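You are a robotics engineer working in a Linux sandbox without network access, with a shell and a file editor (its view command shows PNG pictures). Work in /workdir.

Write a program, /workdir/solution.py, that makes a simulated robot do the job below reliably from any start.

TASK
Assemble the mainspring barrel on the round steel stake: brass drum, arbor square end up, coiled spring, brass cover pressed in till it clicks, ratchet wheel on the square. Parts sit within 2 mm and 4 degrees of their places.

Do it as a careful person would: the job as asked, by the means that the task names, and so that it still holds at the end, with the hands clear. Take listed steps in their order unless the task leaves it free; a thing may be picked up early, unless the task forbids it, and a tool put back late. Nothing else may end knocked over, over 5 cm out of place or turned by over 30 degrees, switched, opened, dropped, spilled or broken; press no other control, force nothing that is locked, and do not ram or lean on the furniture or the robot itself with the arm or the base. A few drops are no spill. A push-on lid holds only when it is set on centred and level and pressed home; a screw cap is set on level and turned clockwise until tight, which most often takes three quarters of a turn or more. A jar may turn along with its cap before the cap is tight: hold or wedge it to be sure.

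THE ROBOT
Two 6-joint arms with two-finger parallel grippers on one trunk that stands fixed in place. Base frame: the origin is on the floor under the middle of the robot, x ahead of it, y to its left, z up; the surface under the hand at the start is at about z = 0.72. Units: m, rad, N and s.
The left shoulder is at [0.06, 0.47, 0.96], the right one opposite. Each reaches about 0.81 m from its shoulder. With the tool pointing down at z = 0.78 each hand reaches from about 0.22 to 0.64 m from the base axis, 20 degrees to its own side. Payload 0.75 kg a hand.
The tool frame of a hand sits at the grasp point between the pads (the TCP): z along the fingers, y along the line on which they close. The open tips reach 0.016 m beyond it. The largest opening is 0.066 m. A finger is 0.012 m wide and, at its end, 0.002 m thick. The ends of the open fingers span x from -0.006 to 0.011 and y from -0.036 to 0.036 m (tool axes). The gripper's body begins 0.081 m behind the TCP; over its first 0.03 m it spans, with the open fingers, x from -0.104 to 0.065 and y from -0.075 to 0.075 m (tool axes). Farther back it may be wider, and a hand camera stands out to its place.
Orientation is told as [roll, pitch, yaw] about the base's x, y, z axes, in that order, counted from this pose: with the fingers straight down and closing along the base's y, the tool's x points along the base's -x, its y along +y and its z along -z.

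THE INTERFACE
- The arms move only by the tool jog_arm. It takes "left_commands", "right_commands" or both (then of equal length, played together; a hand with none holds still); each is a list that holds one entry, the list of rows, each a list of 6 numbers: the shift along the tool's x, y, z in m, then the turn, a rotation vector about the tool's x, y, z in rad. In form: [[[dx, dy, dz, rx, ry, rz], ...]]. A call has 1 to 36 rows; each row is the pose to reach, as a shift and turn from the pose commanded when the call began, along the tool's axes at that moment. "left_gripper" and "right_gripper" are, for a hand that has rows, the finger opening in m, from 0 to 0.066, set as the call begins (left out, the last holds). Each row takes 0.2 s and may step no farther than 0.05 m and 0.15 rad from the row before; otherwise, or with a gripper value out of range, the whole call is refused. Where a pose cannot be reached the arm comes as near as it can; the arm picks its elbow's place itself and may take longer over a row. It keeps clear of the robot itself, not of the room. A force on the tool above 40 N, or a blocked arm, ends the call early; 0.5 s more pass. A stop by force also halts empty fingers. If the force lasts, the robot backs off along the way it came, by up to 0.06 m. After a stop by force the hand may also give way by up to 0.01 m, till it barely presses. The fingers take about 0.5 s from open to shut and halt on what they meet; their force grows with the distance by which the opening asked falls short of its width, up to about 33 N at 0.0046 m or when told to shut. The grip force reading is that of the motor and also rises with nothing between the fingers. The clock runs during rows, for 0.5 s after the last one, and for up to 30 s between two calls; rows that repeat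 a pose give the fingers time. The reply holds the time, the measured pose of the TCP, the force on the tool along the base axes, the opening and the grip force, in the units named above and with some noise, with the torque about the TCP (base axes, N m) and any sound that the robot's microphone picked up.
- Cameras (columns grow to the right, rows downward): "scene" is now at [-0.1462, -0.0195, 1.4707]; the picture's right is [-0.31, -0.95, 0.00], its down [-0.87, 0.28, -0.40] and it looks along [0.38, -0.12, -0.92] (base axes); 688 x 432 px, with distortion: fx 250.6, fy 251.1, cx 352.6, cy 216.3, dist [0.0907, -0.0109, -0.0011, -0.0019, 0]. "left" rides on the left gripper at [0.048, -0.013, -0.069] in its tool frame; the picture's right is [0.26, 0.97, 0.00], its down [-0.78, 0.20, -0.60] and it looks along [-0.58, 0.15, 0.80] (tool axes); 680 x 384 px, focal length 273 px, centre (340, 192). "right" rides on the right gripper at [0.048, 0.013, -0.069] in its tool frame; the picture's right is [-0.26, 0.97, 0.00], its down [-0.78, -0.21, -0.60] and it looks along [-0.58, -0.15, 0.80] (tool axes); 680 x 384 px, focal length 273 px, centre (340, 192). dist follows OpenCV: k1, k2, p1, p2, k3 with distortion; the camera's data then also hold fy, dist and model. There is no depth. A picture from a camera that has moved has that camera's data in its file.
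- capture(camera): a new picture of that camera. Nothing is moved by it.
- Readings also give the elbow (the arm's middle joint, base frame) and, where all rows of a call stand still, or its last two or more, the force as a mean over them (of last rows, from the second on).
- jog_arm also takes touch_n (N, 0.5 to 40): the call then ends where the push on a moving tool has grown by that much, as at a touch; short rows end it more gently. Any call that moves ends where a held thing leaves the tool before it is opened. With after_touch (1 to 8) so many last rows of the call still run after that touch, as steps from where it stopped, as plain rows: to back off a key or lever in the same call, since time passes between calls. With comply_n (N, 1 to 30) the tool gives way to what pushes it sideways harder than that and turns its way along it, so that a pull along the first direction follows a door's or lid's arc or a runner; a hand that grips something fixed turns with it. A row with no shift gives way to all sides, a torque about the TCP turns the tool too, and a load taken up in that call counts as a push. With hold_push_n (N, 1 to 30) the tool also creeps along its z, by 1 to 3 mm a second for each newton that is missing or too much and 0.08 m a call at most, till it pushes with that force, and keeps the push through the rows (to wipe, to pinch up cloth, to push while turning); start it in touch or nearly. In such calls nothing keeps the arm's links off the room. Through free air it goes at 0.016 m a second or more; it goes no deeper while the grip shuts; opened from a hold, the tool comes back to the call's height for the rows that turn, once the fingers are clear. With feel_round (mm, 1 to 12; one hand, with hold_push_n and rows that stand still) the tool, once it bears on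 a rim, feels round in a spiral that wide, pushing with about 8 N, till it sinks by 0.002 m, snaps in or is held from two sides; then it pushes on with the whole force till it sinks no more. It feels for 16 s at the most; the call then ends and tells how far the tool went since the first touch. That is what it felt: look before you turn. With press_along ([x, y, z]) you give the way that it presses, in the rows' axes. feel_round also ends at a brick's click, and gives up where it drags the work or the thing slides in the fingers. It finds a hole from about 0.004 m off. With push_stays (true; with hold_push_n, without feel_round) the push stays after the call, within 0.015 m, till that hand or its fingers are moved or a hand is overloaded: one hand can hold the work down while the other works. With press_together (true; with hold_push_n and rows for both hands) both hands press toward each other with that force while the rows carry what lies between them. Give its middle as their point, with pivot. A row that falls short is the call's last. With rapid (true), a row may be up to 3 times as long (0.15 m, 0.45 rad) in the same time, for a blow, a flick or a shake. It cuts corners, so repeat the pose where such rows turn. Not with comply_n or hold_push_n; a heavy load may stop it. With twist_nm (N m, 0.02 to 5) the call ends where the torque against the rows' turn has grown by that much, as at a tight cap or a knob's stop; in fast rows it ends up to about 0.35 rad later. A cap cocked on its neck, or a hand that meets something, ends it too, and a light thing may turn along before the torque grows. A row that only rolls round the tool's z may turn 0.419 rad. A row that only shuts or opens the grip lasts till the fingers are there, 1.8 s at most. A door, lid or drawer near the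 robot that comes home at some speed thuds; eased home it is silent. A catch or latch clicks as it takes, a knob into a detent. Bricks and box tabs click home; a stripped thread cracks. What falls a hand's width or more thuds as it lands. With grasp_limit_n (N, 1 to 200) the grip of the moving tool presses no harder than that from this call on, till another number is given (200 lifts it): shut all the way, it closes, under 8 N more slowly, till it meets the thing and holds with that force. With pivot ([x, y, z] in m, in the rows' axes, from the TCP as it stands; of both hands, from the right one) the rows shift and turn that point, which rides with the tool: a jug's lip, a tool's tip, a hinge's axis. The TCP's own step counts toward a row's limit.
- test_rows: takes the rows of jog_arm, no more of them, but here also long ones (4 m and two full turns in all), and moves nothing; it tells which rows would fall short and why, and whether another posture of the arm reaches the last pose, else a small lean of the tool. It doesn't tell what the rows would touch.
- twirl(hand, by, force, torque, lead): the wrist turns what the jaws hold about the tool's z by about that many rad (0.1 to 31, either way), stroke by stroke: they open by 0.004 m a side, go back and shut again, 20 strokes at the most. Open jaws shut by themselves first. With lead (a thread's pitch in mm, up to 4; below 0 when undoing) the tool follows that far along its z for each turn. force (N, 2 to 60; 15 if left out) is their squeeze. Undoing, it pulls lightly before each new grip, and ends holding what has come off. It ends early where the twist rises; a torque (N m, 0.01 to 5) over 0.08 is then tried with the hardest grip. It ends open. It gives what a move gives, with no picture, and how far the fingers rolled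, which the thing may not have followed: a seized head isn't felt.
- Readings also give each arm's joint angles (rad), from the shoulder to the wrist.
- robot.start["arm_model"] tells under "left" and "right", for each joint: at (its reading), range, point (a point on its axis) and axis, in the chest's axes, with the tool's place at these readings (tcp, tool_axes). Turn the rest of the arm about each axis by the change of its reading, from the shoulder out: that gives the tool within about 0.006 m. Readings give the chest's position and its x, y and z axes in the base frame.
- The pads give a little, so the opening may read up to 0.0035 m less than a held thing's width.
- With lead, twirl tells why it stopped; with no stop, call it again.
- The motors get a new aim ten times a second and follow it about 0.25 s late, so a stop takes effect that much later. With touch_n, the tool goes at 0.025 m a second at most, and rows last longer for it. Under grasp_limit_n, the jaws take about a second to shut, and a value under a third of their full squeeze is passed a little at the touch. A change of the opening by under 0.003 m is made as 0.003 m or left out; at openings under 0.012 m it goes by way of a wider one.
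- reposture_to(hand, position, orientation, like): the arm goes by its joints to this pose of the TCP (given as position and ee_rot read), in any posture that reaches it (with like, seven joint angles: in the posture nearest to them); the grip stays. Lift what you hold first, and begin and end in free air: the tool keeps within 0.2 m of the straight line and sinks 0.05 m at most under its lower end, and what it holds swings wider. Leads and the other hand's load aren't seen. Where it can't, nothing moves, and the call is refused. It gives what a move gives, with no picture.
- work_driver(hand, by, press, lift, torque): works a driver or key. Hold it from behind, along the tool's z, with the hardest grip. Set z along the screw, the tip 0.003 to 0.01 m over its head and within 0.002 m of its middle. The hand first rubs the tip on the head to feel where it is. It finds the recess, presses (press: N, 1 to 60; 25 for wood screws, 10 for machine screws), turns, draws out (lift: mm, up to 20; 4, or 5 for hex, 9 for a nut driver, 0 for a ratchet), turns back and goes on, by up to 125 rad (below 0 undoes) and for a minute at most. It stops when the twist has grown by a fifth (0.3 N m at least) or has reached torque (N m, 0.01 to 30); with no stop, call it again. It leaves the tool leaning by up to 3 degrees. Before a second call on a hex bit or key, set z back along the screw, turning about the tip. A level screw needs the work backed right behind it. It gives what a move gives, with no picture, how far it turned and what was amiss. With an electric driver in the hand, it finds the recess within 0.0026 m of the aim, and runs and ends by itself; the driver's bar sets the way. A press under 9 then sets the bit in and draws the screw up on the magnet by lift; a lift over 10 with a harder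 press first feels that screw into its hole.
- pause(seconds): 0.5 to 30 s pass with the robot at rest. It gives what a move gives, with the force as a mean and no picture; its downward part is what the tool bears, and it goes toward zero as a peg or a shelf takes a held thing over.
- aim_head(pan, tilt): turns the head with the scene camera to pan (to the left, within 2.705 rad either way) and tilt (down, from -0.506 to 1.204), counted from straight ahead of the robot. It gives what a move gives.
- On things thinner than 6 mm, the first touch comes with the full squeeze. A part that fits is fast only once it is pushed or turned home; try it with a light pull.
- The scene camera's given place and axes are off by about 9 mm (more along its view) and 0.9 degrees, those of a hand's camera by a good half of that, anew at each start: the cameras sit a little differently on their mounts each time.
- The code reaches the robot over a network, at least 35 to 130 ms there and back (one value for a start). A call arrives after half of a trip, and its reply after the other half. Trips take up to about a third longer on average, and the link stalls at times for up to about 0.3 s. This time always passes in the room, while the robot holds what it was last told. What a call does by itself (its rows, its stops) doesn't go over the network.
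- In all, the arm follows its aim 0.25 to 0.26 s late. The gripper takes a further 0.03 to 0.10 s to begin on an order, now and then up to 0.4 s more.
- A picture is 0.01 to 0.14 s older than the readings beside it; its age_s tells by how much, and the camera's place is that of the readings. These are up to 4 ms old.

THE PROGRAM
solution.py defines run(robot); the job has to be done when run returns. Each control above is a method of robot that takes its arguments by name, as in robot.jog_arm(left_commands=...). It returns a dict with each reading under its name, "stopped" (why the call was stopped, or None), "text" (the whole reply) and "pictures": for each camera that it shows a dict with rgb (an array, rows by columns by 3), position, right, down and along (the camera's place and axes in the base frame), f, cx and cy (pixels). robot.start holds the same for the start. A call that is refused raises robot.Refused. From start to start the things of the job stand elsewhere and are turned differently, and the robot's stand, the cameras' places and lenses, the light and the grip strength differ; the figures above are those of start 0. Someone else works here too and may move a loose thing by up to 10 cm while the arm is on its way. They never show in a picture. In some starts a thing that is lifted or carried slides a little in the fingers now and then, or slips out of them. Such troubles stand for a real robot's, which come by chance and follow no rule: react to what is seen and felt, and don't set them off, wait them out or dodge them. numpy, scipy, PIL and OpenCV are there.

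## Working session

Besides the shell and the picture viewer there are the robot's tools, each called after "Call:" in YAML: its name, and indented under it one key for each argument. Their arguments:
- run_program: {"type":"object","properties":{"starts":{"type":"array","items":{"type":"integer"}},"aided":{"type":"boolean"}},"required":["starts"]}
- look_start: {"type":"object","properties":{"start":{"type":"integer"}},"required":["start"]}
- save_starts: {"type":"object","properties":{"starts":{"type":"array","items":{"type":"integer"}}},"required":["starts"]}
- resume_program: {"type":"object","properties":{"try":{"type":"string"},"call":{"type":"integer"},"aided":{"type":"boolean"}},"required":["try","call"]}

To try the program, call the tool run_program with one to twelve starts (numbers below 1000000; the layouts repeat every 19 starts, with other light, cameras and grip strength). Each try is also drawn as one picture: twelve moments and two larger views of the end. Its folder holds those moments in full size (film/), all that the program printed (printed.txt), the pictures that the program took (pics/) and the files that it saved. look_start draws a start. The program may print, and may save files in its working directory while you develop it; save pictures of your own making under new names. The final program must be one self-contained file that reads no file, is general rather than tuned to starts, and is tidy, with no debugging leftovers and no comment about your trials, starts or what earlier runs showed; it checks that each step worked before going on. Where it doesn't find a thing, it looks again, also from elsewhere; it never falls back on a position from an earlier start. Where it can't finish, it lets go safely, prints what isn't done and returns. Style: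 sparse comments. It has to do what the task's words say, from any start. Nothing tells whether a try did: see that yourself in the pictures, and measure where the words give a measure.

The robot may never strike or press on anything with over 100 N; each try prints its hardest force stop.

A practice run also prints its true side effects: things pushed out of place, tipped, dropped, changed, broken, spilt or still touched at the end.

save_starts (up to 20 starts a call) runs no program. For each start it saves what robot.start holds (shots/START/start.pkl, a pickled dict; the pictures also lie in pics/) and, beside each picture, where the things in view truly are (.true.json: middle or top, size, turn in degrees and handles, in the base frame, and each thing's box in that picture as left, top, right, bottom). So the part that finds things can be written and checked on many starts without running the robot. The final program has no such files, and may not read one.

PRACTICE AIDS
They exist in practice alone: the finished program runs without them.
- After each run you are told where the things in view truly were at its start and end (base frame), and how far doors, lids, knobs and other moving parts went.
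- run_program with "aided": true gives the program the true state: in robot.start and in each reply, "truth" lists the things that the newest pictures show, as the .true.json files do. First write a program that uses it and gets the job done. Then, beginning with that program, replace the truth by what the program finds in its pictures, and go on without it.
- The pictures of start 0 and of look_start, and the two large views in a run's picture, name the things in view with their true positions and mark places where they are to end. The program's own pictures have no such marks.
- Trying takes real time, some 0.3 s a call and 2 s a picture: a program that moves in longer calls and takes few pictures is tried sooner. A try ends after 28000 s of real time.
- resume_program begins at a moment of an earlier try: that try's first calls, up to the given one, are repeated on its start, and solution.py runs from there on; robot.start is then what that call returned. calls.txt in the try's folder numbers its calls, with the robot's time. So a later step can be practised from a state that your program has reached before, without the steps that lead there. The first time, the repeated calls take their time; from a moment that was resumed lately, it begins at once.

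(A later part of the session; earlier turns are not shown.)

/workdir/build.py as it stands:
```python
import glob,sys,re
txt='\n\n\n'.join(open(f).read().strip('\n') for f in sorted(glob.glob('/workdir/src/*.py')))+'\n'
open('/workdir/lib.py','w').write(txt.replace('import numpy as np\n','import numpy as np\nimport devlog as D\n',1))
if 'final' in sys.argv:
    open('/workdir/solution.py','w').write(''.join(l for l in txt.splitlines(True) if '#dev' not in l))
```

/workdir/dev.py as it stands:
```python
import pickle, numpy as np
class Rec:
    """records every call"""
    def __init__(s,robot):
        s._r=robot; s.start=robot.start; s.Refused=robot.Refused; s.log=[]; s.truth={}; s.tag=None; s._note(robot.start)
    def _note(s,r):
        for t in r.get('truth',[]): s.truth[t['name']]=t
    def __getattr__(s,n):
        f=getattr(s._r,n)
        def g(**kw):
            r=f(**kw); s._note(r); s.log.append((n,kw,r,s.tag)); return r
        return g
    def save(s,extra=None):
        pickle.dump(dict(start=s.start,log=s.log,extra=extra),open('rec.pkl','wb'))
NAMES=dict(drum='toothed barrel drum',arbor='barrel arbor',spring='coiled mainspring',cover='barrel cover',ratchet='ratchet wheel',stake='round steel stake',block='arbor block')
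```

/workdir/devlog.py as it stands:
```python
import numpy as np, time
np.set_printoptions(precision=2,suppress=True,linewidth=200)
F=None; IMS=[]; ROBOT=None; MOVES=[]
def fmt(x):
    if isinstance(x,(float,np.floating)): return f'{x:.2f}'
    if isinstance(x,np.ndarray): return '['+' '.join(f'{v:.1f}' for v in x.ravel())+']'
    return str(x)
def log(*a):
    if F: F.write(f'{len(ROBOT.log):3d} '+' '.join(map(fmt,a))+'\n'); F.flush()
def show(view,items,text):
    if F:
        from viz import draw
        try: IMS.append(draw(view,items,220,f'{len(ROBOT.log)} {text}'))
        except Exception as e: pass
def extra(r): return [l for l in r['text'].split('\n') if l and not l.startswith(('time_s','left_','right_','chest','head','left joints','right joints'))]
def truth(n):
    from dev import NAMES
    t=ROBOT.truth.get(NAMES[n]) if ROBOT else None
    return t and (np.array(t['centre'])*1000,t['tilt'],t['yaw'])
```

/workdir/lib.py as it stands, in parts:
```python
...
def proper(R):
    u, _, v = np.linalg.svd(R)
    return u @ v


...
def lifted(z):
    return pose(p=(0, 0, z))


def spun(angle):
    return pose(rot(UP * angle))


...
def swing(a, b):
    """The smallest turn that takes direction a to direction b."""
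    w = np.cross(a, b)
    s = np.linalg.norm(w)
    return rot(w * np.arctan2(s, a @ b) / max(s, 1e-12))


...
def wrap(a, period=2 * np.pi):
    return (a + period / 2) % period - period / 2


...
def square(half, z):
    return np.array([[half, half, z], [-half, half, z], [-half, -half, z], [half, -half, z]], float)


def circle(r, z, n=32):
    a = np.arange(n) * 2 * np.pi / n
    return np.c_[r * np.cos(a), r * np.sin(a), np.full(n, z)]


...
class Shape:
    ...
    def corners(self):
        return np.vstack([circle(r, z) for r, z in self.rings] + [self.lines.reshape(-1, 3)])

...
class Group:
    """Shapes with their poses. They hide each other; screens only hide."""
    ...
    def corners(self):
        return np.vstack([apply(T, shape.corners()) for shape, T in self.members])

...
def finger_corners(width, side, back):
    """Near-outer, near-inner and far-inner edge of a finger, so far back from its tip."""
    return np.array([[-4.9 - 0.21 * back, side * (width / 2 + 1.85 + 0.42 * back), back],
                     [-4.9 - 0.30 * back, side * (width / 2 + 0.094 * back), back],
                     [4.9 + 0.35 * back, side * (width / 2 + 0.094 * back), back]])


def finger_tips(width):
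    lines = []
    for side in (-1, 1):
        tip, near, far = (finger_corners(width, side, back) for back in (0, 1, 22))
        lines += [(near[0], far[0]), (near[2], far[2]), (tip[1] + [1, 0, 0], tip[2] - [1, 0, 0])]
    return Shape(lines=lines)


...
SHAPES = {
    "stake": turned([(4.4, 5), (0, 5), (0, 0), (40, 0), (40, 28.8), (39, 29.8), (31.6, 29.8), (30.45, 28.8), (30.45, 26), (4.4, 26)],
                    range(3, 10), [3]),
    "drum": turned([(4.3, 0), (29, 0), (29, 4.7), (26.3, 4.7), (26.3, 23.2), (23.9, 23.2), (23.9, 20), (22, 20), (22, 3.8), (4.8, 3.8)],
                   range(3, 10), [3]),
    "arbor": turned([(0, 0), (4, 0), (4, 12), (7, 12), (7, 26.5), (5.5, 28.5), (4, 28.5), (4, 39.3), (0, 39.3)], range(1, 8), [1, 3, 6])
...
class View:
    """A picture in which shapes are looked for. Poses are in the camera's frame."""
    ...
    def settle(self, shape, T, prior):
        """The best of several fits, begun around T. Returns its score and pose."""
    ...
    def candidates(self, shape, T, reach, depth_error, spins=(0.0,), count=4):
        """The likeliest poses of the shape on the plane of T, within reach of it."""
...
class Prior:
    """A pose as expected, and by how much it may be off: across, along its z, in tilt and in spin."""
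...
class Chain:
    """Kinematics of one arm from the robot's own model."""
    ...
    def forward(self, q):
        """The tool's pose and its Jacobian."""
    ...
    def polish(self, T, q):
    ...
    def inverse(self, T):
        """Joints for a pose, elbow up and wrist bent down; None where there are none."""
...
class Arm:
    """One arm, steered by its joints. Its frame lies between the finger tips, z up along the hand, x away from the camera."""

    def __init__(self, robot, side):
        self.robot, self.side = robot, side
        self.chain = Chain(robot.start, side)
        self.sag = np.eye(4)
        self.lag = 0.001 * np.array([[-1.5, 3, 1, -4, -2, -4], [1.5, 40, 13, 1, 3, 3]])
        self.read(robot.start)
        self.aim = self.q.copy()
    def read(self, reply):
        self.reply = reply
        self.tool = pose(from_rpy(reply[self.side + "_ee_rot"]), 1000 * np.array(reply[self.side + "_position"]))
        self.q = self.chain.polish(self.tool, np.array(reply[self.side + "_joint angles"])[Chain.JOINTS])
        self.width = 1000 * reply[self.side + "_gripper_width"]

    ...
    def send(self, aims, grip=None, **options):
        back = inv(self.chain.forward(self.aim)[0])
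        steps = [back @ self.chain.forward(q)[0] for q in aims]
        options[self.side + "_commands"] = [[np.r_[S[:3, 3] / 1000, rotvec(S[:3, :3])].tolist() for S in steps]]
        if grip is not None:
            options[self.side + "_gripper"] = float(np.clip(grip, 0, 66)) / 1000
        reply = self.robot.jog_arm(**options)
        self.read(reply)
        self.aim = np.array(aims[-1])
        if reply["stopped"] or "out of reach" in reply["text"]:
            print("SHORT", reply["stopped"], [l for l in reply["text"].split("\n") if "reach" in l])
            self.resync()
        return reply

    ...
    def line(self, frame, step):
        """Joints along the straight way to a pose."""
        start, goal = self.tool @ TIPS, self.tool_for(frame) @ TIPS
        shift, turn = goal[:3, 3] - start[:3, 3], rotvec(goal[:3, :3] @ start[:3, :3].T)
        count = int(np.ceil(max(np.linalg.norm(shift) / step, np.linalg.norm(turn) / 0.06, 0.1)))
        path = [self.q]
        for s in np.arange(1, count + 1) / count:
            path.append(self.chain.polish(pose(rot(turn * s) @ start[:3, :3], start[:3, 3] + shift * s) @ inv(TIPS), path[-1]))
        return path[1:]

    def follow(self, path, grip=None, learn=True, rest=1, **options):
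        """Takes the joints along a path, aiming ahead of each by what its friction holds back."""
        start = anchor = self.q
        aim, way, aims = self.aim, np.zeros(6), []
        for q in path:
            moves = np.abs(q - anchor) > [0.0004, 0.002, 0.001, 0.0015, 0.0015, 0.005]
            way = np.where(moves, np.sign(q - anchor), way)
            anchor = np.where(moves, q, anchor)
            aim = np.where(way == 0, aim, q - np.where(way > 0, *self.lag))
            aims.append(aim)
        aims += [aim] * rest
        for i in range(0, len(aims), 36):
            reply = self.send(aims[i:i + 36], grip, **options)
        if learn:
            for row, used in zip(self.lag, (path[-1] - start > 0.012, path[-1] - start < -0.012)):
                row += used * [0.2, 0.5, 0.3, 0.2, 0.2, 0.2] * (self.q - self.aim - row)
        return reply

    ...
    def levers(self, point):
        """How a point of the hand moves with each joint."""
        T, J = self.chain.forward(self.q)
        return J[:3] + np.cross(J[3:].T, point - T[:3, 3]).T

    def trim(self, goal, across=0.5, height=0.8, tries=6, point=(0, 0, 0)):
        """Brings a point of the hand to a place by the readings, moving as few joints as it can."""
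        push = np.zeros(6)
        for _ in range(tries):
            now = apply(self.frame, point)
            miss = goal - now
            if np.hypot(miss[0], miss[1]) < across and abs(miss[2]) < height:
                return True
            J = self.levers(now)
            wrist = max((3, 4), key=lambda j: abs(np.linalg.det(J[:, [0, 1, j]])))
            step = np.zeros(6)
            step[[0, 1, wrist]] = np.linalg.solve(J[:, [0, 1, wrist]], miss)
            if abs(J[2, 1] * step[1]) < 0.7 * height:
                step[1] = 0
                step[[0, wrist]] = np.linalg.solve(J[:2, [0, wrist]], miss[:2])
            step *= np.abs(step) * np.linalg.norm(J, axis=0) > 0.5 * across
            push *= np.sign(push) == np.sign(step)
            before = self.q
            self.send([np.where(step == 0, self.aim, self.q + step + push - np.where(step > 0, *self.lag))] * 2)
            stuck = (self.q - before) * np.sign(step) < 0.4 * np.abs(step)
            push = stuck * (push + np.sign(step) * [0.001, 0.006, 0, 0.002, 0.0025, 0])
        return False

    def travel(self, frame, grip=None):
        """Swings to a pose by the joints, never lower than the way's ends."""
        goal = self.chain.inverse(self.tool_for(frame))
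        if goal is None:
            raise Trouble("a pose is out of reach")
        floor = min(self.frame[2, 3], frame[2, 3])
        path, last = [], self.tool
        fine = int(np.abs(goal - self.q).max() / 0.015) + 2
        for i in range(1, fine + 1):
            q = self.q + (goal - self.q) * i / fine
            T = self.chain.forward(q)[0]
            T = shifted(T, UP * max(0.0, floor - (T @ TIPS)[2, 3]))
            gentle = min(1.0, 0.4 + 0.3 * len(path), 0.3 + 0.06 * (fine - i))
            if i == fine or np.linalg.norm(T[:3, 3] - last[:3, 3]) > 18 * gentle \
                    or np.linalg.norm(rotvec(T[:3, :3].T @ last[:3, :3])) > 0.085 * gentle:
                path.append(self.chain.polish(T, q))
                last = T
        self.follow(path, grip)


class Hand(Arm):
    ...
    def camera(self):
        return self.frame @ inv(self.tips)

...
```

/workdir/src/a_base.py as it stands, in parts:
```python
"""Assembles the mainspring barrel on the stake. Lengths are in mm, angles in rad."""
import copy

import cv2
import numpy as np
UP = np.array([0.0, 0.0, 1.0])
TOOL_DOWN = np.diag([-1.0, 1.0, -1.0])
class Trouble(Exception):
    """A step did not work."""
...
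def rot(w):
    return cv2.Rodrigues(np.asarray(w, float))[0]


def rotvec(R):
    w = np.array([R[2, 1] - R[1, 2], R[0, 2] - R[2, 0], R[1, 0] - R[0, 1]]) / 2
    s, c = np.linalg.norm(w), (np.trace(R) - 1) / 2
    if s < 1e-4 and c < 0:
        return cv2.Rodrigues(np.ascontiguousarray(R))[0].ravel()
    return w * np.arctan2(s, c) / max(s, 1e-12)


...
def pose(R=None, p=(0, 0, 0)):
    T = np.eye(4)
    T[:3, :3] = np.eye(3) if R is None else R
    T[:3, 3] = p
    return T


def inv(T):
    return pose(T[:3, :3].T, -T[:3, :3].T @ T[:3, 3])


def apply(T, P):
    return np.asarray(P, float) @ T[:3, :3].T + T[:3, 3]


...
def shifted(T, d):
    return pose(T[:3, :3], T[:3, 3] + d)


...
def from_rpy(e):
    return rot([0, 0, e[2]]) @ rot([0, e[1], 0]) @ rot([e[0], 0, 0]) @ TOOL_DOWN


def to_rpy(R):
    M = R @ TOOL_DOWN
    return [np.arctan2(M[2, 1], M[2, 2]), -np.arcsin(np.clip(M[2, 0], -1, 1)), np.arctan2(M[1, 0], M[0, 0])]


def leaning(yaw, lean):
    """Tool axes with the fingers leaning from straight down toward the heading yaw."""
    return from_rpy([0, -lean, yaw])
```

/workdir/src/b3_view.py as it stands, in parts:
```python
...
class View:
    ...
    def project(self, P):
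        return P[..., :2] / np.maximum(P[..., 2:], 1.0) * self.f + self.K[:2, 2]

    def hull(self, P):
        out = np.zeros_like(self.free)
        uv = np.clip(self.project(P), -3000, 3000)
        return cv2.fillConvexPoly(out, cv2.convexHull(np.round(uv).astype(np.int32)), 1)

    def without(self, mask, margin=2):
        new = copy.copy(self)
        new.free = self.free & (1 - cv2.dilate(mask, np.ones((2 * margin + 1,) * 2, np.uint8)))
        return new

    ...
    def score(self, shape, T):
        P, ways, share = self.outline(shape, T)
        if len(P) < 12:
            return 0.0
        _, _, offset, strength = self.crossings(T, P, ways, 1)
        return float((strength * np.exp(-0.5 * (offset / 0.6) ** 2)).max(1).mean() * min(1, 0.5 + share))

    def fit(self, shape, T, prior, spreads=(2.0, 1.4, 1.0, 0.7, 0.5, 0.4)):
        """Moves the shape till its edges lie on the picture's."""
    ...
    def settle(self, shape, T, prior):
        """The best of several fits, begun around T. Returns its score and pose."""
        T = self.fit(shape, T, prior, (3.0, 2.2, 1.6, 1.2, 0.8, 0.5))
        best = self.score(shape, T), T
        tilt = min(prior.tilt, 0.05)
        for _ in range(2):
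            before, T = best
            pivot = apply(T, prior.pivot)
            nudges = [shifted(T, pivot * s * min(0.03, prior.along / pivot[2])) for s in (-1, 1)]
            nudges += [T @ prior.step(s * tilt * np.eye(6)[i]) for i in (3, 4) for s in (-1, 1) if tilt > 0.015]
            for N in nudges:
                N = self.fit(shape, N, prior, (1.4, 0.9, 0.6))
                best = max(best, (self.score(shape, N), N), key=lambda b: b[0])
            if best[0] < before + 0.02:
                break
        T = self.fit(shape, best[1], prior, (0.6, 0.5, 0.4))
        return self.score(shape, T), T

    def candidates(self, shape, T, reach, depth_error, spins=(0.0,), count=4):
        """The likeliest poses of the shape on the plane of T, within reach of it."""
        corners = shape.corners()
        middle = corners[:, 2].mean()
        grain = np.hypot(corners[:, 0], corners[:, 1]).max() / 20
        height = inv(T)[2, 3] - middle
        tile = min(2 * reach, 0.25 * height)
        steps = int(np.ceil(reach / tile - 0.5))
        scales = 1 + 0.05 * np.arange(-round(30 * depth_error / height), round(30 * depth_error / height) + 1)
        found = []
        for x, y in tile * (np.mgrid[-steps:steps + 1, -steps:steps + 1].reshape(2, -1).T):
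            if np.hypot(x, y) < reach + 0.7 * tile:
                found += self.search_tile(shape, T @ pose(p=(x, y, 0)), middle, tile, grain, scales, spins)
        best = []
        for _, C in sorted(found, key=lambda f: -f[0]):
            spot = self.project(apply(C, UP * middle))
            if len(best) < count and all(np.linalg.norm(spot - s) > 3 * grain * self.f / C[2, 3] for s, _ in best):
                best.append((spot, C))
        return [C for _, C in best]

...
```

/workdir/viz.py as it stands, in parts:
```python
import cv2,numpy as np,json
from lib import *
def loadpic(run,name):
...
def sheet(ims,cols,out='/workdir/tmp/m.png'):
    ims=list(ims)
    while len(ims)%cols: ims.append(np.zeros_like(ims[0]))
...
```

```bash
cd /workdir; python3 - <<'E'
import re
s=open('src/a_base.py').read()
s=s.replace('import copy\n','import copy\nfrom collections import namedtuple\n')
s=s[:s.index('def leaning')]+'''def heading(T):
    return np.arctan2(T[1, 0], T[0, 0])


def apart(a, b):
    return np.hypot(a[0] - b[0], a[1] - b[1])


def best(scored):
    return max(scored, key=lambda entry: entry[0])
'''
open('src/a_base.py','w').write(s)
s=open('src/b3_view.py').read()
s=s.replace('''    def without(self''','''    def silhouette(self, shape, T):
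        out = np.zeros_like(self.free)
        for face in shape.faces:
            a, b = (np.round(self.project(apply(T, circle(*corner)))).astype(np.int32) for corner in face)
            for quad in np.stack([a, b, np.roll(b, 1, 0), np.roll(a, 1, 0)], 1):
                cv2.fillConvexPoly(out, cv2.convexHull(quad), 1)
        for half, low, high in shape.boxes:
            out |= self.hull(apply(T, np.vstack([square(half, low), square(half, high)])))
        return out

    def without(self''')
s=s.replace('best = self.score(shape, T), T','kept = self.score(shape, T), T').replace('before, T = best','before, T = kept').replace('best = max(best, (self.score(shape, N), N), key=lambda b: b[0])','kept = best([kept, (self.score(shape, N), N)])').replace('if best[0] < before','if kept[0] < before').replace('self.fit(shape, best[1]','self.fit(shape, kept[1]')
s=s.replace('        best = []\n','        kept = []\n').replace('len(best) < count','len(kept) < count').replace('for s, _ in best):','for s, _ in kept):').replace('best.append((spot, C))','kept.append((spot, C))').replace('for _, C in best]','for _, C in kept]')
open('src/b3_view.py','w').write(s)
E
cat > src/d_arm.py <<'E'
TIPS = pose(TOOL_DOWN, (2.2, 0, 16))
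# Friction keeps each joint this far from its aim: while its angle grows, and while it shrinks.
LAGS = 0.001 * np.array([[-1.5, 4, 1, -4, -2, -4], [1.5, 40, 13, 1, 3, 3]])
JOINT_STIFFNESS = 1000 * np.array([150, 265, 227, 20, 37, 10])


class Arm:
    """One arm, steered by its joints. Its frame lies between the finger tips, z up along the hand, x away from the camera."""

    def __init__(self, robot, side):
        self.robot, self.side = robot, side
        self.chain = Chain(robot.start, side)
        self.sag = np.eye(4)
        self.learned = np.zeros((2, 6))
        self.read(robot.start)
        self.aim = self.q.copy()

    def read(self, reply):
        self.tool = pose(from_rpy(reply[self.side + "_ee_rot"]), 1000 * np.array(reply[self.side + "_position"]))
        self.q = self.chain.polish(self.tool, np.array(reply[self.side + "_joint angles"])[Chain.JOINTS])
        self.width = 1000 * reply[self.side + "_gripper_width"]
        self.reply = reply  #dev

    @property
    def frame(self):
        return self.tool @ TIPS @ self.sag

    def tool_for(self, frame):
        return frame @ inv(TIPS @ self.sag)

    def joints_for(self, frame):
        return self.chain.inverse(self.tool_for(frame))

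    def lags(self, q):
        reach = apart(apply(self.chain.forward(q)[0], self.chain.wrist_in_tool), self.chain.shoulder)
        return LAGS + self.learned + np.outer([2e-5, 6.8e-5], np.eye(6)[1]) * (reach - 450)

    def rows(self, aims):
        back = inv(self.chain.forward(self.aim)[0])
        steps = [back @ self.chain.forward(q)[0] for q in aims]
        return {self.side + "_commands": [[np.r_[S[:3, 3] / 1000, rotvec(S[:3, :3])].tolist() for S in steps]]}

    def send(self, aims, grip=None, **options):
        """Plays the joint aims and returns all that the robot told."""
        if grip is not None:
            options[self.side + "_gripper"] = float(np.clip(grip, 0, 66)) / 1000
        short, told = [], ""
        for a, b in zip([self.aim, *aims], aims):
            S = inv(self.chain.forward(a)[0]) @ self.chain.forward(b)[0]
            count = 1 + int(max(np.linalg.norm(S[:3, 3]) / 42, np.linalg.norm(rotvec(S[:3, :3])) / 0.13))
            short += list(np.linspace(a, b, count + 1)[1:])
        for i in range(0, len(short), 36):
            before = self.q, self.aim  #dev
            reply = self.robot.jog_arm(**self.rows(short[i:i + 36]), **options)
            self.read(reply)
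            self.aim = short[i:i + 36][-1]
            D.MOVES.append((self.side, len(self.robot.log), *before, np.array(short[i:i + 36]), self.q))  #dev
            told += reply["text"]
            if D.extra(reply): D.log("TOLD", D.extra(reply))  #dev
            if reply["stopped"] or "out of reach" in reply["text"]:
                self.resync()
                raise Trouble(f"the {self.side} arm stopped short: {reply['stopped'] or 'out of reach'}")
        return told

    def resync(self):
        """Rises a little, to a commanded pose that is known."""
        T = shifted(self.tool, 15 * UP)
        self.read(self.robot.reposture_to(hand=self.side, position=(T[:3, 3] / 1000).tolist(), orientation=to_rpy(T[:3, :3])))
        self.aim = self.chain.polish(T, self.q)

    def set_grip(self, width, rows=4, **options):
        return self.send([self.aim] * rows, width, **options)

    def relax(self):
        self.send([self.q - self.lags(self.q).mean(0)] * 2)

    def line(self, frame, step):
        """Joints along the straight way to a pose."""
        start, goal = self.tool @ TIPS, self.tool_for(frame) @ TIPS
        shift, turn = goal[:3, 3] - start[:3, 3], rotvec(goal[:3, :3] @ start[:3, :3].T)
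        count = int(np.ceil(max(np.linalg.norm(shift) / step, np.linalg.norm(turn) / 0.06, 0.1)))
        path = [self.q]
        for s in np.arange(1, count + 1) / count:
            path.append(self.chain.polish(pose(rot(turn * s) @ start[:3, :3], start[:3, 3] + shift * s) @ inv(TIPS), path[-1]))
        return path[1:]

    def follow(self, path, grip=None, learn=True):
        """Takes the joints along a path, aiming ahead of each by what its friction holds back."""
        anchor, aim, aims = self.q, self.aim, []
        way, run = np.zeros(6), np.zeros(6)
        for q in path:
            moves = np.abs(q - anchor) > [0.0004, 0.002, 0.001, 0.0015, 0.0015, 0.005]
            way = np.where(moves, np.sign(q - anchor), way)
            run = run * (run * way > 0) + moves * (q - anchor)
            anchor = np.where(moves, q, anchor)
            aim = np.where(way == 0, aim, q - np.where(way > 0, *self.lags(q)))
            aims.append(aim)
        told = self.send(aims + [aim], grip)
        if learn:
            self.learned += 0.25 * np.array([run > 0.015, run < -0.015]) * np.clip(self.q - path[-1], -0.006, 0.006)
        return told

    def glide(self, frame, step=12.0, **options):
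        return self.follow(self.line(frame, step), **options)

    def sink(self, frame, give, step=1.3):
        """Goes down to a pose bit by bit. Tells whether it got there, or was held back by more than give."""
        path = self.line(frame, step)
        for i in range(0, len(path), 3):
            self.follow(path[i:i + 3], learn=False)
            behind = (self.tool @ TIPS)[2, 3] - (self.chain.forward(path[i:i + 3][-1])[0] @ TIPS)[2, 3]
            D.log("  sink", self.frame[:3, 3] - frame[:3, 3], behind, "lag", 1000 * (self.q - self.aim))  #dev
            if behind > give:
                return False
        return True

    def levers(self, point):
        """How a point of the hand moves with each joint."""
        T, J = self.chain.forward(self.q)
        return J[:3] + np.cross(J[3:].T, point - T[:3, 3]).T

    def lean_on(self, force, point):
        """The change of aim that adds this force at a point of the hand."""
        return self.levers(point).T @ force / JOINT_STIFFNESS

    def trim(self, goal, across=0.5, height=0.8, tries=6, point=(0, 0, 0)):
        """Brings a point of the hand to a place by the readings, moving as few joints as it can."""
        push = np.zeros(6)
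        for _ in range(tries):
            now = apply(self.frame, point)
            miss = goal - now
            D.log("  trim", -miss, "lag", 1000 * (self.q - self.aim))  #dev
            if apart(goal, now) < across and abs(miss[2]) < height:
                return True
            J = self.levers(now)
            wrist = max((3, 4), key=lambda j: abs(np.linalg.det(J[:, [0, 1, j]])))
            step = np.zeros(6)
            step[[0, 1, wrist]] = np.linalg.solve(J[:, [0, 1, wrist]], miss)
            if abs(J[2, 1] * step[1]) < 0.7 * height:
                step[1] = 0
                step[[0, wrist]] = np.linalg.solve(J[:2, [0, wrist]], miss[:2])
            step *= np.abs(step) * np.linalg.norm(J, axis=0) > 0.5 * across
            push *= np.sign(push) == np.sign(step)
            before = self.q
            self.send([np.where(step == 0, self.aim, self.q + step + push - np.where(step > 0, *self.lags(self.q)))] * 2)
            stuck = (self.q - before) * np.sign(step) < 0.4 * np.abs(step)
            push = stuck * (push + np.sign(step) * [0.001, 0.004, 0, 0.002, 0.0025, 0])
        D.log("  trim end", apply(self.frame, point) - goal)  #dev
        return False

    def reaches(self, frames):
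        aims = [self.joints_for(frame) for frame in frames]
        aims = [*np.linspace(self.aim, aims[0], 7)[1:], *aims[1:]]
        return "fall short" not in self.robot.test_rows(**self.rows(aims))["text"]

    def travel(self, frame, grip=None):
        """Swings to a pose by the joints, never lower than the way's ends."""
        goal = self.joints_for(frame)
        if goal is None:
            raise Trouble("a pose is out of reach")
        floor = min(self.frame[2, 3], frame[2, 3])
        path, last = [], self.tool
        fine = int(np.abs(goal - self.q).max() / 0.015) + 2
        for i in range(1, fine + 1):
            q = self.q + (goal - self.q) * i / fine
            T = self.chain.forward(q)[0]
            T = shifted(T, UP * max(0.0, floor - (T @ TIPS)[2, 3]))
            gentle = min(1.0, 0.4 + 0.3 * len(path), 0.3 + 0.06 * (fine - i))
            if i == fine or np.linalg.norm(T[:3, 3] - last[:3, 3]) > 18 * gentle \
                    or np.linalg.norm(rotvec(T[:3, :3].T @ last[:3, :3])) > 0.085 * gentle:
                path.append(self.chain.polish(T, q))
                last = T
        self.follow(path, grip)
E
python3 - <<'E'
import sys; sys.path.insert(0,'/workdir')
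import numpy as np, lib
print(lib.leaning(0,-.45)@lib.TOOL_DOWN, lib.rot([0,.45,0]))
E
```

```text
[[ 0.9004471   0.          0.43496553]
 [ 0.          1.          0.        ]
 [-0.43496553  0.          0.9004471 ]] [[ 0.9004471   0.          0.43496553]
 [ 0.          1.          0.        ]
 [-0.43496553  0.          0.9004471 ]]
```

```bash
cd /workdir; cat > src/e_hand.py <<'E'
class Hand(Arm):
    """An arm with its camera, and the part that it holds."""

    def __init__(self, robot, side):
        super().__init__(robot, side)
        picture = robot.start["pictures"][side]
        camera = pose(proper(np.c_[picture["right"], picture["down"], picture["along"]]), 1000 * np.array(picture["position"]))
        self.nominal = self.tips = inv(camera) @ self.tool @ TIPS
        self.outward = 1 if side == "left" else -1
        self.cargo = self.held = None

    @property
    def camera(self):
        return self.frame @ inv(self.tips)

    def picture(self):
        return View(self.robot.capture(camera=self.side)["pictures"][self.side])

    def park(self, grip=None):
        self.travel(pose(rot([0, 0.3, 0]), (400, 520 * self.outward, 1000)), grip)

    def calibrate(self, shots):
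        """Finds where the finger tips are in the camera's frame, from pictures and their openings."""
        prior = Prior(self.nominal, 8, 8, 0.006, 0.006)
        shots = [(view, finger_tips(width)) for view, width in shots]
        tries = [view.fit(shape, T, prior, (4, 3, 2, 1.4, 1, 0.7, 0.5, 0.4))
                 for view, shape in shots for T in view.candidates(shape, self.nominal, 22, 14, count=2)]
        score, self.tips = best([(0.0, self.nominal)] + [(np.mean([view.score(shape, T) for view, shape in shots]), T) for T in tries])
        D.log("calibrated", self.side, score, (inv(self.nominal) @ self.tips)[:3, 3])  #dev
        return score

    def look(self):
        """A picture without the fingers."""
        view = self.picture()
        for side in (-1, 1):
            view = view.without(view.hull(apply(self.tips, np.vstack([finger_corners(self.width, side, back) for back in (0, 62)]))))
        return view

    def sight(self, view, shape, guess, reach, depth, tilt, spins=(0.0,), spin=1e-4):
        """Looks for a shape near a pose. Returns how well it fits, and where."""
        T = inv(self.camera) @ guess
        middle = shape.corners()[:, 2].mean()
        starts = view.candidates(shape, T, reach, depth, spins, 2 if reach < 15 else 4) + [T]
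        score, T = best(view.settle(shape, C, Prior(C, 8, depth, tilt, spin, middle)) for C in starts)
        D.show(view, [(shape, T)], f"{score:.2f}")  #dev
        return score, self.camera @ T

    def level(self, upright):
        """Corrects the readings by the pose of a thing that stands upright, and returns its pose by the new ones."""
        in_hand = inv(self.frame) @ upright
        self.sag = self.sag @ pose(swing(in_hand[:3, 2], self.frame[2, :3]))
        return self.frame @ in_hand

    def look_past_cargo(self):
        """Finds how the part sits in the fingers now, and returns the rest of the picture."""
        if abs(self.width - PARTS[self.cargo].width) > 4:
            raise Trouble(f"the {self.cargo} is not in the fingers")
        view, shape = self.look(), SHAPES[self.cargo]
        score, found = self.sight(view, shape, self.frame @ self.held, 4, 2.5, 0.04, spin=0.05 if self.cargo in KEYED else 1e-4)
        D.log("held", self.cargo, score, inv(inv(self.frame) @ found)[:3, 3], "tilt", np.degrees(np.arcsin((inv(self.frame) @ found)[:2, 2])), "w", self.width)  #dev
        if score < 0.35:
            raise Trouble(f"the {self.cargo} does not sit well in the fingers")
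        self.held = inv(self.frame) @ found
        return view.without(view.silhouette(shape, self.tips @ self.held))
E
cat >> src/b2_parts.py <<'E'
SHAPES["arbor in block"] = Group([(SHAPES["arbor"], np.eye(4)), (SHAPES["block"], lifted(-10))])

# Over the table: a part's foot when seated, and where it enters. Over its foot: its top and the finger tips. Its width there.
Part = namedtuple("Part", "seat entry top grasp width")
PARTS = {
    "drum": Part(26.0, 29.8, 23.2, 13.0, 52.6),
    "arbor": Part(17.7, 29.7, 57.0, 23.0, 13.0),
    "spring": Part(29.7, 49.2, 15.0, 10.5, 41.2),
    "cover": Part(46.1, 74.7, 10.7, 6.0, 14.5),
    "ratchet": Part(57.0, 74.7, 11.0, 6.5, 13.5),
}
KEYED = ("arbor", "ratchet")
E
cat > src/f_plan.py <<'E'
LEAN = 0.45
CLEAR = 100.0
YAWS = np.arange(48) * np.pi / 24


def planned_hold(name):
    return inv(pose(rot([0, LEAN, 0]), UP * PARTS[name].grasp))


def stance(yaw, point, held):
    """The hand's pose that has a part, held like this, upright at a point."""
    R = swing(held[:3, 2], UP)
    R = rot(UP * (yaw - heading(R))) @ R
    return pose(R, point - R @ held[:3, 3])


def strain(q):
    """How badly a posture suits fine work: stretched, near a joint's end, or with a wrist that can flop."""
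    excess = [0.9 - q[2], 0.8 - q[4], q[4] - 1.9, abs(q[5]) - 2.6, abs(q[3]) - 1.0, 0.25 - abs(q[3])]
    return np.sum((np.maximum(excess, 0) * [6, 4, 5, 4, 2, 2]) ** 2)


def crowding(frame, opening, obstacles):
    """How near the fingers and the gripper's body come to the points."""
    x, y, z = apply(inv(frame), obstacles).T
    fingers = np.max([np.abs(x) - 5 - 0.35 * z, np.abs(y) - opening / 2 - 2 - 0.42 * z, -z], 0)
    body = np.max([97 - z, x - 106, -63 - x, np.abs(y) - 75], 0)
    return (max(0.0, 20 - np.minimum(fingers, body).min(initial=99)) / 5) ** 2


def effort(hand, frames):
    joints = [hand.joints_for(frame) for frame in frames]
    if any(q is None for q in joints) or np.ptp(joints, axis=0).max() > 2:
        return np.inf
    return max(strain(q) for q in joints)
E
cat > src/h_job.py <<'E'
class Job:
    def __init__(self, robot):
        self.robot = robot
        self.hands = [Hand(robot, side) for side in ("left", "right")]
        self.places = {}
        self.seats = {"stake": np.eye(4)}
        self.random = np.random.default_rng(0)
        self.unrest = 0.0

    def get_ready(self):
        for hand in self.hands:
            shots = [(View(self.robot.start["pictures"][hand.side]), hand.width)]
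            hand.resync()
            hand.park(grip=40)
            shots.append((hand.picture(), hand.width))
            hand.set_grip(66)
            shots.append((hand.picture(), hand.width))
            hand.calibrate(shots)
        self.survey()
        self.fitter, self.helper = sorted(self.hands, key=lambda h: apart(h.chain.shoulder, self.places["stake"][:3, 3]))

    def survey(self):
        self.robot.capture(camera="scene")
        for n in ("stake", *PARTS):
            if n not in self.seats or n == "stake":
                t = self.robot.truth[D.NAMES[n]]
                self.places[n] = pose(rot(UP * np.radians(t["yaw"])), [1000 * t["centre"][0], 1000 * t["centre"][1], 1000 * t["foot_top_z"][0]])

    def shape(self, name):
        if name == "stake":
            return Group([(SHAPES[n], T) for n, T in self.seats.items()])
        return SHAPES["arbor in block" if name == "arbor" else name]

    def obstacles(self, without):
        return np.vstack([apply(T, self.shape(n).corners()) for n, T in self.places.items() if n != without])

    def choose_yaw(self, hand, point, held, heights, opening, obstacles, yaws=YAWS, extra=lambda yaw: 0.0):
        """The way to turn the hand that is best for work at these heights over a point."""
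        options = []
        for yaw in yaws:
            frames = [stance(yaw, point + UP * z, held) for z in heights]
            cost = effort(hand, frames)
            if cost < np.inf:
                cost += crowding(frames[-1], opening, obstacles) + extra(yaw) + self.unrest * self.random.random()
                options.append((cost, yaw, frames))
        for cost, yaw, frames in sorted(options, key=lambda option: option[0]):
            if cost < np.inf and hand.reaches([frames[0], shifted(frames[-1], -20 * UP)]):
                D.log("yaw", hand.side, yaw, "cost", cost, hand.joints_for(frames[-1]))  #dev
                return yaw
        raise Trouble("no pose of the hand reaches there")

    def refind(self, hand, name, reach, depth, tilt, view=None):
        """Updates a thing's place from a picture. Tells whether it was there."""
        keyed = name in KEYED
        spins = np.radians([-5, 0, 5]) if keyed and reach > 10 else (0.0,)
        score, found = hand.sight(view or hand.look(), self.shape(name), self.places[name], reach, depth, tilt, spins, 0.1 if keyed else 1e-4)
        old = self.places[name]  #dev
        if score > 0.4:
            self.places[name] = hand.level(found)
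        D.log("refind", name, score, "d", self.places[name][:3, 3] - old[:3, 3], "sag", np.degrees(rotvec(hand.sag[:3, :3])), "at", self.places[name][:3, 3])  #dev
        return score > 0.4

    def pick(self, hand, name):
        part, held = PARTS[name], planned_hold(name)
        opening = min(66, part.width + 18)

        def over(z):
            return stance(yaw, self.places[name][:3, 3] + UP * z, held)

        high = max(CLEAR - part.grasp, part.top + 20 - part.grasp)
        extra = self.square_cost(held) if name == "ratchet" and hand is self.fitter else lambda yaw: 0.0
        yaw = self.choose_yaw(hand, self.places[name][:3, 3], held, (high, 0), opening, self.obstacles(name), extra=extra)
        hand.travel(over(high), grip=66)
        if not self.refind(hand, name, 30, 8, 0.07):
            raise Trouble(f"the {name} is not where it was")
        hand.glide(over(part.top + 10 - part.grasp))
        if not self.refind(hand, name, 6, 3, 0.02):
            raise Trouble(f"the {name} is not where it was")
        hand.glide(over(3), step=5, grip=opening)
        self.refind(hand, name, 4, 2, 0.02)
        hand.trim(over(0)[:3, 3], 1.0, 1.0)
        hand.set_grip(0, 6)
        hand.cargo, hand.held = name, inv(hand.frame) @ self.places[name]
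        D.log("gripped", hand.width, inv(hand.held)[:3, 3], hand.reply[hand.side + "_finger_force"])  #dev
        hand.glide(shifted(hand.frame, 20 * UP), step=3)
        hand.glide(shifted(hand.frame, (CLEAR - 25) * UP))
        hand.look_past_cargo()

    def square_cost(self, held):
        stake, arbor = self.places["stake"], self.places["stake"] @ self.seats["arbor"]
        turn = heading(arbor) - heading(self.places["ratchet"])
        return lambda yaw: min(effort(self.fitter, [stance(yaw + turn + k * np.pi / 2, stake[:3, 3] + UP * z, held) for z in (CLEAR, 57)]) for k in range(4))

    def let_go(self, hand, by=14):
        hand.relax()
        hand.set_grip(hand.width + by)
        hand.cargo = hand.held = None

    def free_spot(self, name):
        """A bare spot among the things that both hands reach."""
        here = self.places[name][:3, 3]
        outline = cv2.convexHull(np.array([T[:2, 3] for T in self.places.values()], np.float32))
        obstacles = self.obstacles(name)
        options = []
        for x, y in np.mgrid[200:700:10, -300:300:10].reshape(2, -1).T.astype(float):
            room = np.hypot(obstacles[:, 0] - x, obstacles[:, 1] - y).min()
            outside = -cv2.pointPolygonTest(outline, (x, y), True)
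            far = [apart(hand.chain.shoulder, (x, y)) for hand in (self.fitter, self.helper)]
            options.append((-max(0, 70 - room) * 3 - max(0, outside - 15) * 3 - max(0, far[0] - 590) - max(0, far[1] - 620), np.array([x, y, here[2]])))
        return best(options)[1]

    def pass_over(self, name):
        hand = self.helper
        self.fitter.park()
        self.pick(hand, name)
        spot = self.free_spot(name)
        D.log("spot", spot)  #dev
        yaw = self.choose_yaw(hand, spot, hand.held, (CLEAR, 0), PARTS[name].width + 14, self.obstacles(name))
        hand.travel(stance(yaw, spot + UP * CLEAR, hand.held))
        hand.look_past_cargo()
        hand.glide(stance(yaw, spot + UP * 22, hand.held))
        if hand.sink(stance(yaw, spot - UP * 30, hand.held), 5):
            raise Trouble("the table was not felt")
        self.places[name] = hand.frame @ hand.held
        self.let_go(hand)
        hand.glide(shifted(hand.frame, 20 * UP), step=4)
        hand.glide(shifted(hand.frame, (CLEAR - 20) * UP), grip=66)
        self.refind(hand, name, 30, 8, 0.07)
        hand.park()

    def axis_point(self, name, z):
        """The point, z over the table, on the axis that the part goes onto."""
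        stake = self.places["stake"]
        if name in ("cover", "ratchet"):
            point = apply(stake @ self.seats["arbor"], UP * PARTS["arbor"].top)
        else:
            point = (stake @ self.seats.get("drum", np.eye(4)))[:3, 3]
        return np.r_[point[:2], stake[2, 3] + z]

    def inspect(self):
        """Looks at the stake from close above, and at how each part sits on it."""
        hand, held = self.fitter, planned_hold("cover")
        hand.travel(stance(self.stake_yaw, self.places["stake"][:3, 3] + UP * (CLEAR - 6), held), grip=66)
        view = hand.look()
        if not self.refind(hand, "stake", 30, 8, 0.07, view):
            raise Trouble("the stake is not where it was")
        stake = inv(hand.camera) @ self.places["stake"]
        for name in list(self.seats)[1:]:
            screens = [(SHAPES[n], inv(self.seats[name]) @ T) for n, T in self.seats.items() if n != name]
            T = stake @ self.seats[name]
            loose = name == "arbor"
            prior = Prior(T, 0.3 if loose else 1, 0.5 if loose else 2, 0.03, 0.1 if name in KEYED else 1e-4, 12 if loose else 5)
            score, T = view.settle(Group([(SHAPES[name], np.eye(4))], screens), T, prior)
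            S = inv(stake) @ T
            D.log("  seat", name, score, S[:3, 3], "tilt", np.degrees(S[:2, 2]), "spin", np.degrees(heading(self.places["stake"] @ S)), D.truth(name))  #dev
            if name in ("drum", "arbor") and score > 0.35:
                self.seats[name] = S
        D.show(view, [(self.shape("stake"), stake)], "stack")  #dev

    def place(self, name):
        hand, part = self.fitter, PARTS[name]
        yaw = self.stake_yaw

        def over(z):
            frame = stance(yaw, self.axis_point(name, z), hand.held)
            if name == "ratchet":
                turn = wrap(heading(self.places["stake"] @ self.seats["arbor"]) - heading(frame @ hand.held), np.pi / 2)
                frame = stance(yaw + turn, self.axis_point(name, z), hand.held)
            return frame

        def height():
            return (hand.frame @ hand.held)[2, 3] - self.places["stake"][2, 3]

        def state(tag):  #dev
            D.log(tag, (hand.frame @ hand.held)[:3, 3] - self.axis_point(name, 0), "lag", 1000 * (hand.q - hand.aim), hand.reply[hand.side + "_contact_force"])  #dev
        if name == "ratchet":
            first = heading(over(CLEAR))
            yaw = self.choose_yaw(hand, self.axis_point(name, 0), hand.held, (CLEAR, part.seat), 30, np.zeros((0, 3)), first + np.arange(4) * np.pi / 2)
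        top = apply(np.eye(4), self.shape("stake").corners())[:, 2].max()
        hand.travel(over(CLEAR))
        hand.glide(over(top + 12))
        self.refind(hand, "stake", 10, 2, 0.02, hand.look_past_cargo())
        if top > part.entry + 5:
            hand.glide(over(top + 4), step=4)
            hand.trim(self.axis_point(name, top + 3), 1.5, 2.5, point=hand.held[:3, 3])
        hand.glide(over(part.entry + 5), step=4)
        self.refind(hand, "stake", 3, 1, 0.006, hand.look_past_cargo())
        hand.trim(self.axis_point(name, part.entry + 2), 0.5, 1.2, 8, hand.held[:3, 3])
        hand.picture()  #dev
        hand.sink(over(part.entry - 7), 4)
        state("down")  #dev
        hand.picture()  #dev
        for radius in (1.5, 2.5, 3.5, 4.5, 3, 4, 5):
            if height() < part.entry - 2.5:
                break
            self.stir(hand, radius)
            state("stirred")  #dev
            hand.picture()  #dev
        else:
            raise Trouble(f"the {name} did not go in")
        hand.sink(over(41 if name == "spring" else part.seat - 3), 4)
        state("end")  #dev
        if name == "cover":
            for _ in range(12):
                step = hand.lean_on(-2.5 * UP, (hand.frame @ hand.held)[:3, 3])
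                told = hand.send([hand.aim + step * s for s in (0.33, 0.67, 1)])
                state("press")  #dev
                if "click" in told:
                    break
        hand.picture()  #dev
        self.seats[name] = spun(heading(inv(self.places["stake"]) @ hand.frame @ hand.held)) @ lifted(part.seat)
        del self.places[name]
        self.let_go(hand, 8 if name == "arbor" else 14)
        hand.glide(shifted(hand.frame, 20 * UP), step=3)
        hand.glide(shifted(hand.frame, UP * (self.places["stake"][2, 3] + CLEAR + 10 - hand.frame[2, 3])), step=6)
        self.inspect()

    def stir(self, hand, radius):
        point = (hand.frame @ hand.held)[:3, 3]
        aims = []
        for i in range(35):
            force = min(radius, 0.4 * i, 0.6 * (34 - i)) * np.array([np.cos(0.6 * i), np.sin(0.6 * i), 0])
            aims.append(hand.aim + hand.lean_on(force, point) * [1, 0, 0, 1, 1, 0])
        hand.send(aims)

    def fit(self, name):
        for attempt in range(3):
            try:
                if apart(self.places[name][:3, 3], self.fitter.chain.shoulder) > 665:
                    self.pass_over(name)
                self.pick(self.fitter, name)
                break
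            except Trouble as trouble:
                D.log("TROUBLE", trouble)  #dev
                for hand in self.hands:
                    hand.park()
                self.survey()
        self.place(name)

    def assemble(self):
        self.get_ready()
        self.stake_yaw = self.choose_yaw(self.fitter, self.places["stake"][:3, 3], planned_hold("drum"), (CLEAR + 10, 20), 66, self.obstacles("stake"))
        self.inspect()
        for name in PARTS:
            D.log("=====", name)  #dev
            self.fit(name)
        self.fitter.park()
E
cat >> devlog.py <<'E'
from dev import NAMES
def wrap_run(robot,go):
    global F,ROBOT
    from dev import Rec
    from viz import sheet
    import traceback
    ROBOT=Rec(robot); F=open('log.txt','w'); t=time.time()
    try: go(ROBOT)
    except Exception as e:
        log('EXC',traceback.format_exc()); print('EXC',repr(e))
    finally:
        ROBOT.save(MOVES)
        if IMS: sheet(IMS,8,'fits.png')
        log('real',time.time()-t)
E
cat > solution.py <<'E'
import sys; sys.path.insert(0,'/workdir')
import lib, devlog
def run(robot):
    devlog.wrap_run(robot, lambda r: lib.Job(r).assemble())
E
sed -i 's/^from lib import \*/from lib import apply,pose,proper/' viz.py
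python3 build.py; python3 -c "import lib, viz"
```

```text
(no output)
```

Call:
run_program:
  starts: [7,16]
  aided: true

```text
start 7: the program ran to its end; ended at 219 s after 142 calls; force stops 0; side effects: none; picture: runs/012_start7/film.png
truly, at the start (base frame, m): toothed barrel drum middle [0.319, 0.261, 0.731], turned -142.0 degrees; barrel arbor middle [0.256, 0.385, 0.758], turned -90.0 degrees; coiled mainspring middle [0.29, -0.115, 0.727], turned -94.0 degrees; ratchet wheel middle [0.265, -0.03, 0.726], turned -122.0 degrees; barrel cover middle [0.279, 0.064, 0.725], turned 12.0 degrees; steel parts tray middle [0.51, 0.375, 0.729], turned 92.0 degrees; arbor block middle [0.256, 0.385, 0.731], turned -90.0 degrees; solder reel middle [0.495, 0.255, 0.732], turned 90.0 degrees; round steel stake middle [0.37, 0.15, 0.735], turned -90.0 degrees; soldering iron rest middle [0.62, 0.28, 0.736], turned 90.0 degrees; socket switch middle [0.528, 0.134, 0.751], turned to -12.0 degrees (shut -12.0, open 12.0)
truly, at the end (base frame, m): 
truly, parts that move: socket switch turns from -12 (shut) to 12 (open) degrees: -12 at the start, -12 to -12 on the way, -12 at the end
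EXC Trouble('the spring is not in the fingers')

start 16: the program ran to its end; ended at 213 s after 168 calls; force stops 1, the hardest at 42 N; side effects: wb cover is still touched; picture: runs/012_start16/film.png
truly, at the start (base frame, m): toothed barrel drum middle [0.447, 0.207, 0.731], turned -78.0 degrees; barrel arbor middle [0.345, 0.265, 0.758], turned -108.0 degrees; coiled mainspring middle [0.283, 0.043, 0.727], turned 12.0 degrees; ratchet wheel middle [0.384, -0.061, 0.726], turned -52.0 degrees; barrel cover middle [0.329, 0.142, 0.725], turned 80.0 degrees; round steel stake middle [0.42, 0.1, 0.735], turned -90.0 degrees; steel parts tray middle [0.56, 0.325, 0.729], turned 92.0 degrees; arbor block middle [0.345, 0.265, 0.731], turned -108.0 degrees; solder reel middle [0.545, 0.205, 0.732], turned 90.0 degrees; socket switch middle [0.578, 0.084, 0.751], turned to -12.0 degrees (shut -12.0, open 12.0); soldering iron rest middle [0.67, 0.23, 0.736], turned 90.0 degrees; lighter button middle [0.687, -0.062, 0.725], slid to -0.0 (shut 0.0, open 0.004); orange lighter middle [0.723, -0.064, 0.725], turned -174.0 degrees
truly, at the end (base frame, m): toothed barrel drum middle [0.419, 0.101, 0.758], turned -68.0 degrees; barrel arbor middle [0.419, 0.101, 0.766], turned -98.0 degrees; ratchet wheel middle [0.384, -0.061, 0.726], turned -52.0 degrees; barrel cover middle [0.419, 0.101, 0.772], turned 48.0 degrees; round steel stake middle [0.419, 0.1, 0.735], turned -90.0 degrees; solder reel middle [0.545, 0.205, 0.732], turned 90.0 degrees; arbor block middle [0.345, 0.266, 0.731], turned -108.0 degrees; steel parts tray middle [0.56, 0.325, 0.729], turned 92.0 degrees; soldering iron rest middle [0.67, 0.23, 0.736], turned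 90.0 degrees; tub lid middle [0.538, -0.625, 0.756], turned 90.0 degrees; black screw tub middle [0.538, -0.625, 0.739], turned 90.0 degrees; orange lighter middle [0.723, -0.064, 0.725], turned -174.0 degrees; time setting knob middle [0.785, -0.11, 0.725], turned 59.0 degrees; stacked circuit board middle [0.721, -0.68, 0.746], turned 90.0 degrees
truly, parts that move: socket switch turns from -12 (shut) to 12 (open) degrees: -12 at the start, -12 to -12 on the way, -12 at the end; lighter button slides from 0 (shut) to 4 (open) mm: -0 at the start, -0 to -0 on the way, -0 at the end
EXC Trouble('the left arm stopped short: stopped in row 3 (left hand): the force on the tool passed its limit at 42 N (the readings are from after the stop); the commanded pose is now the measured one')
```

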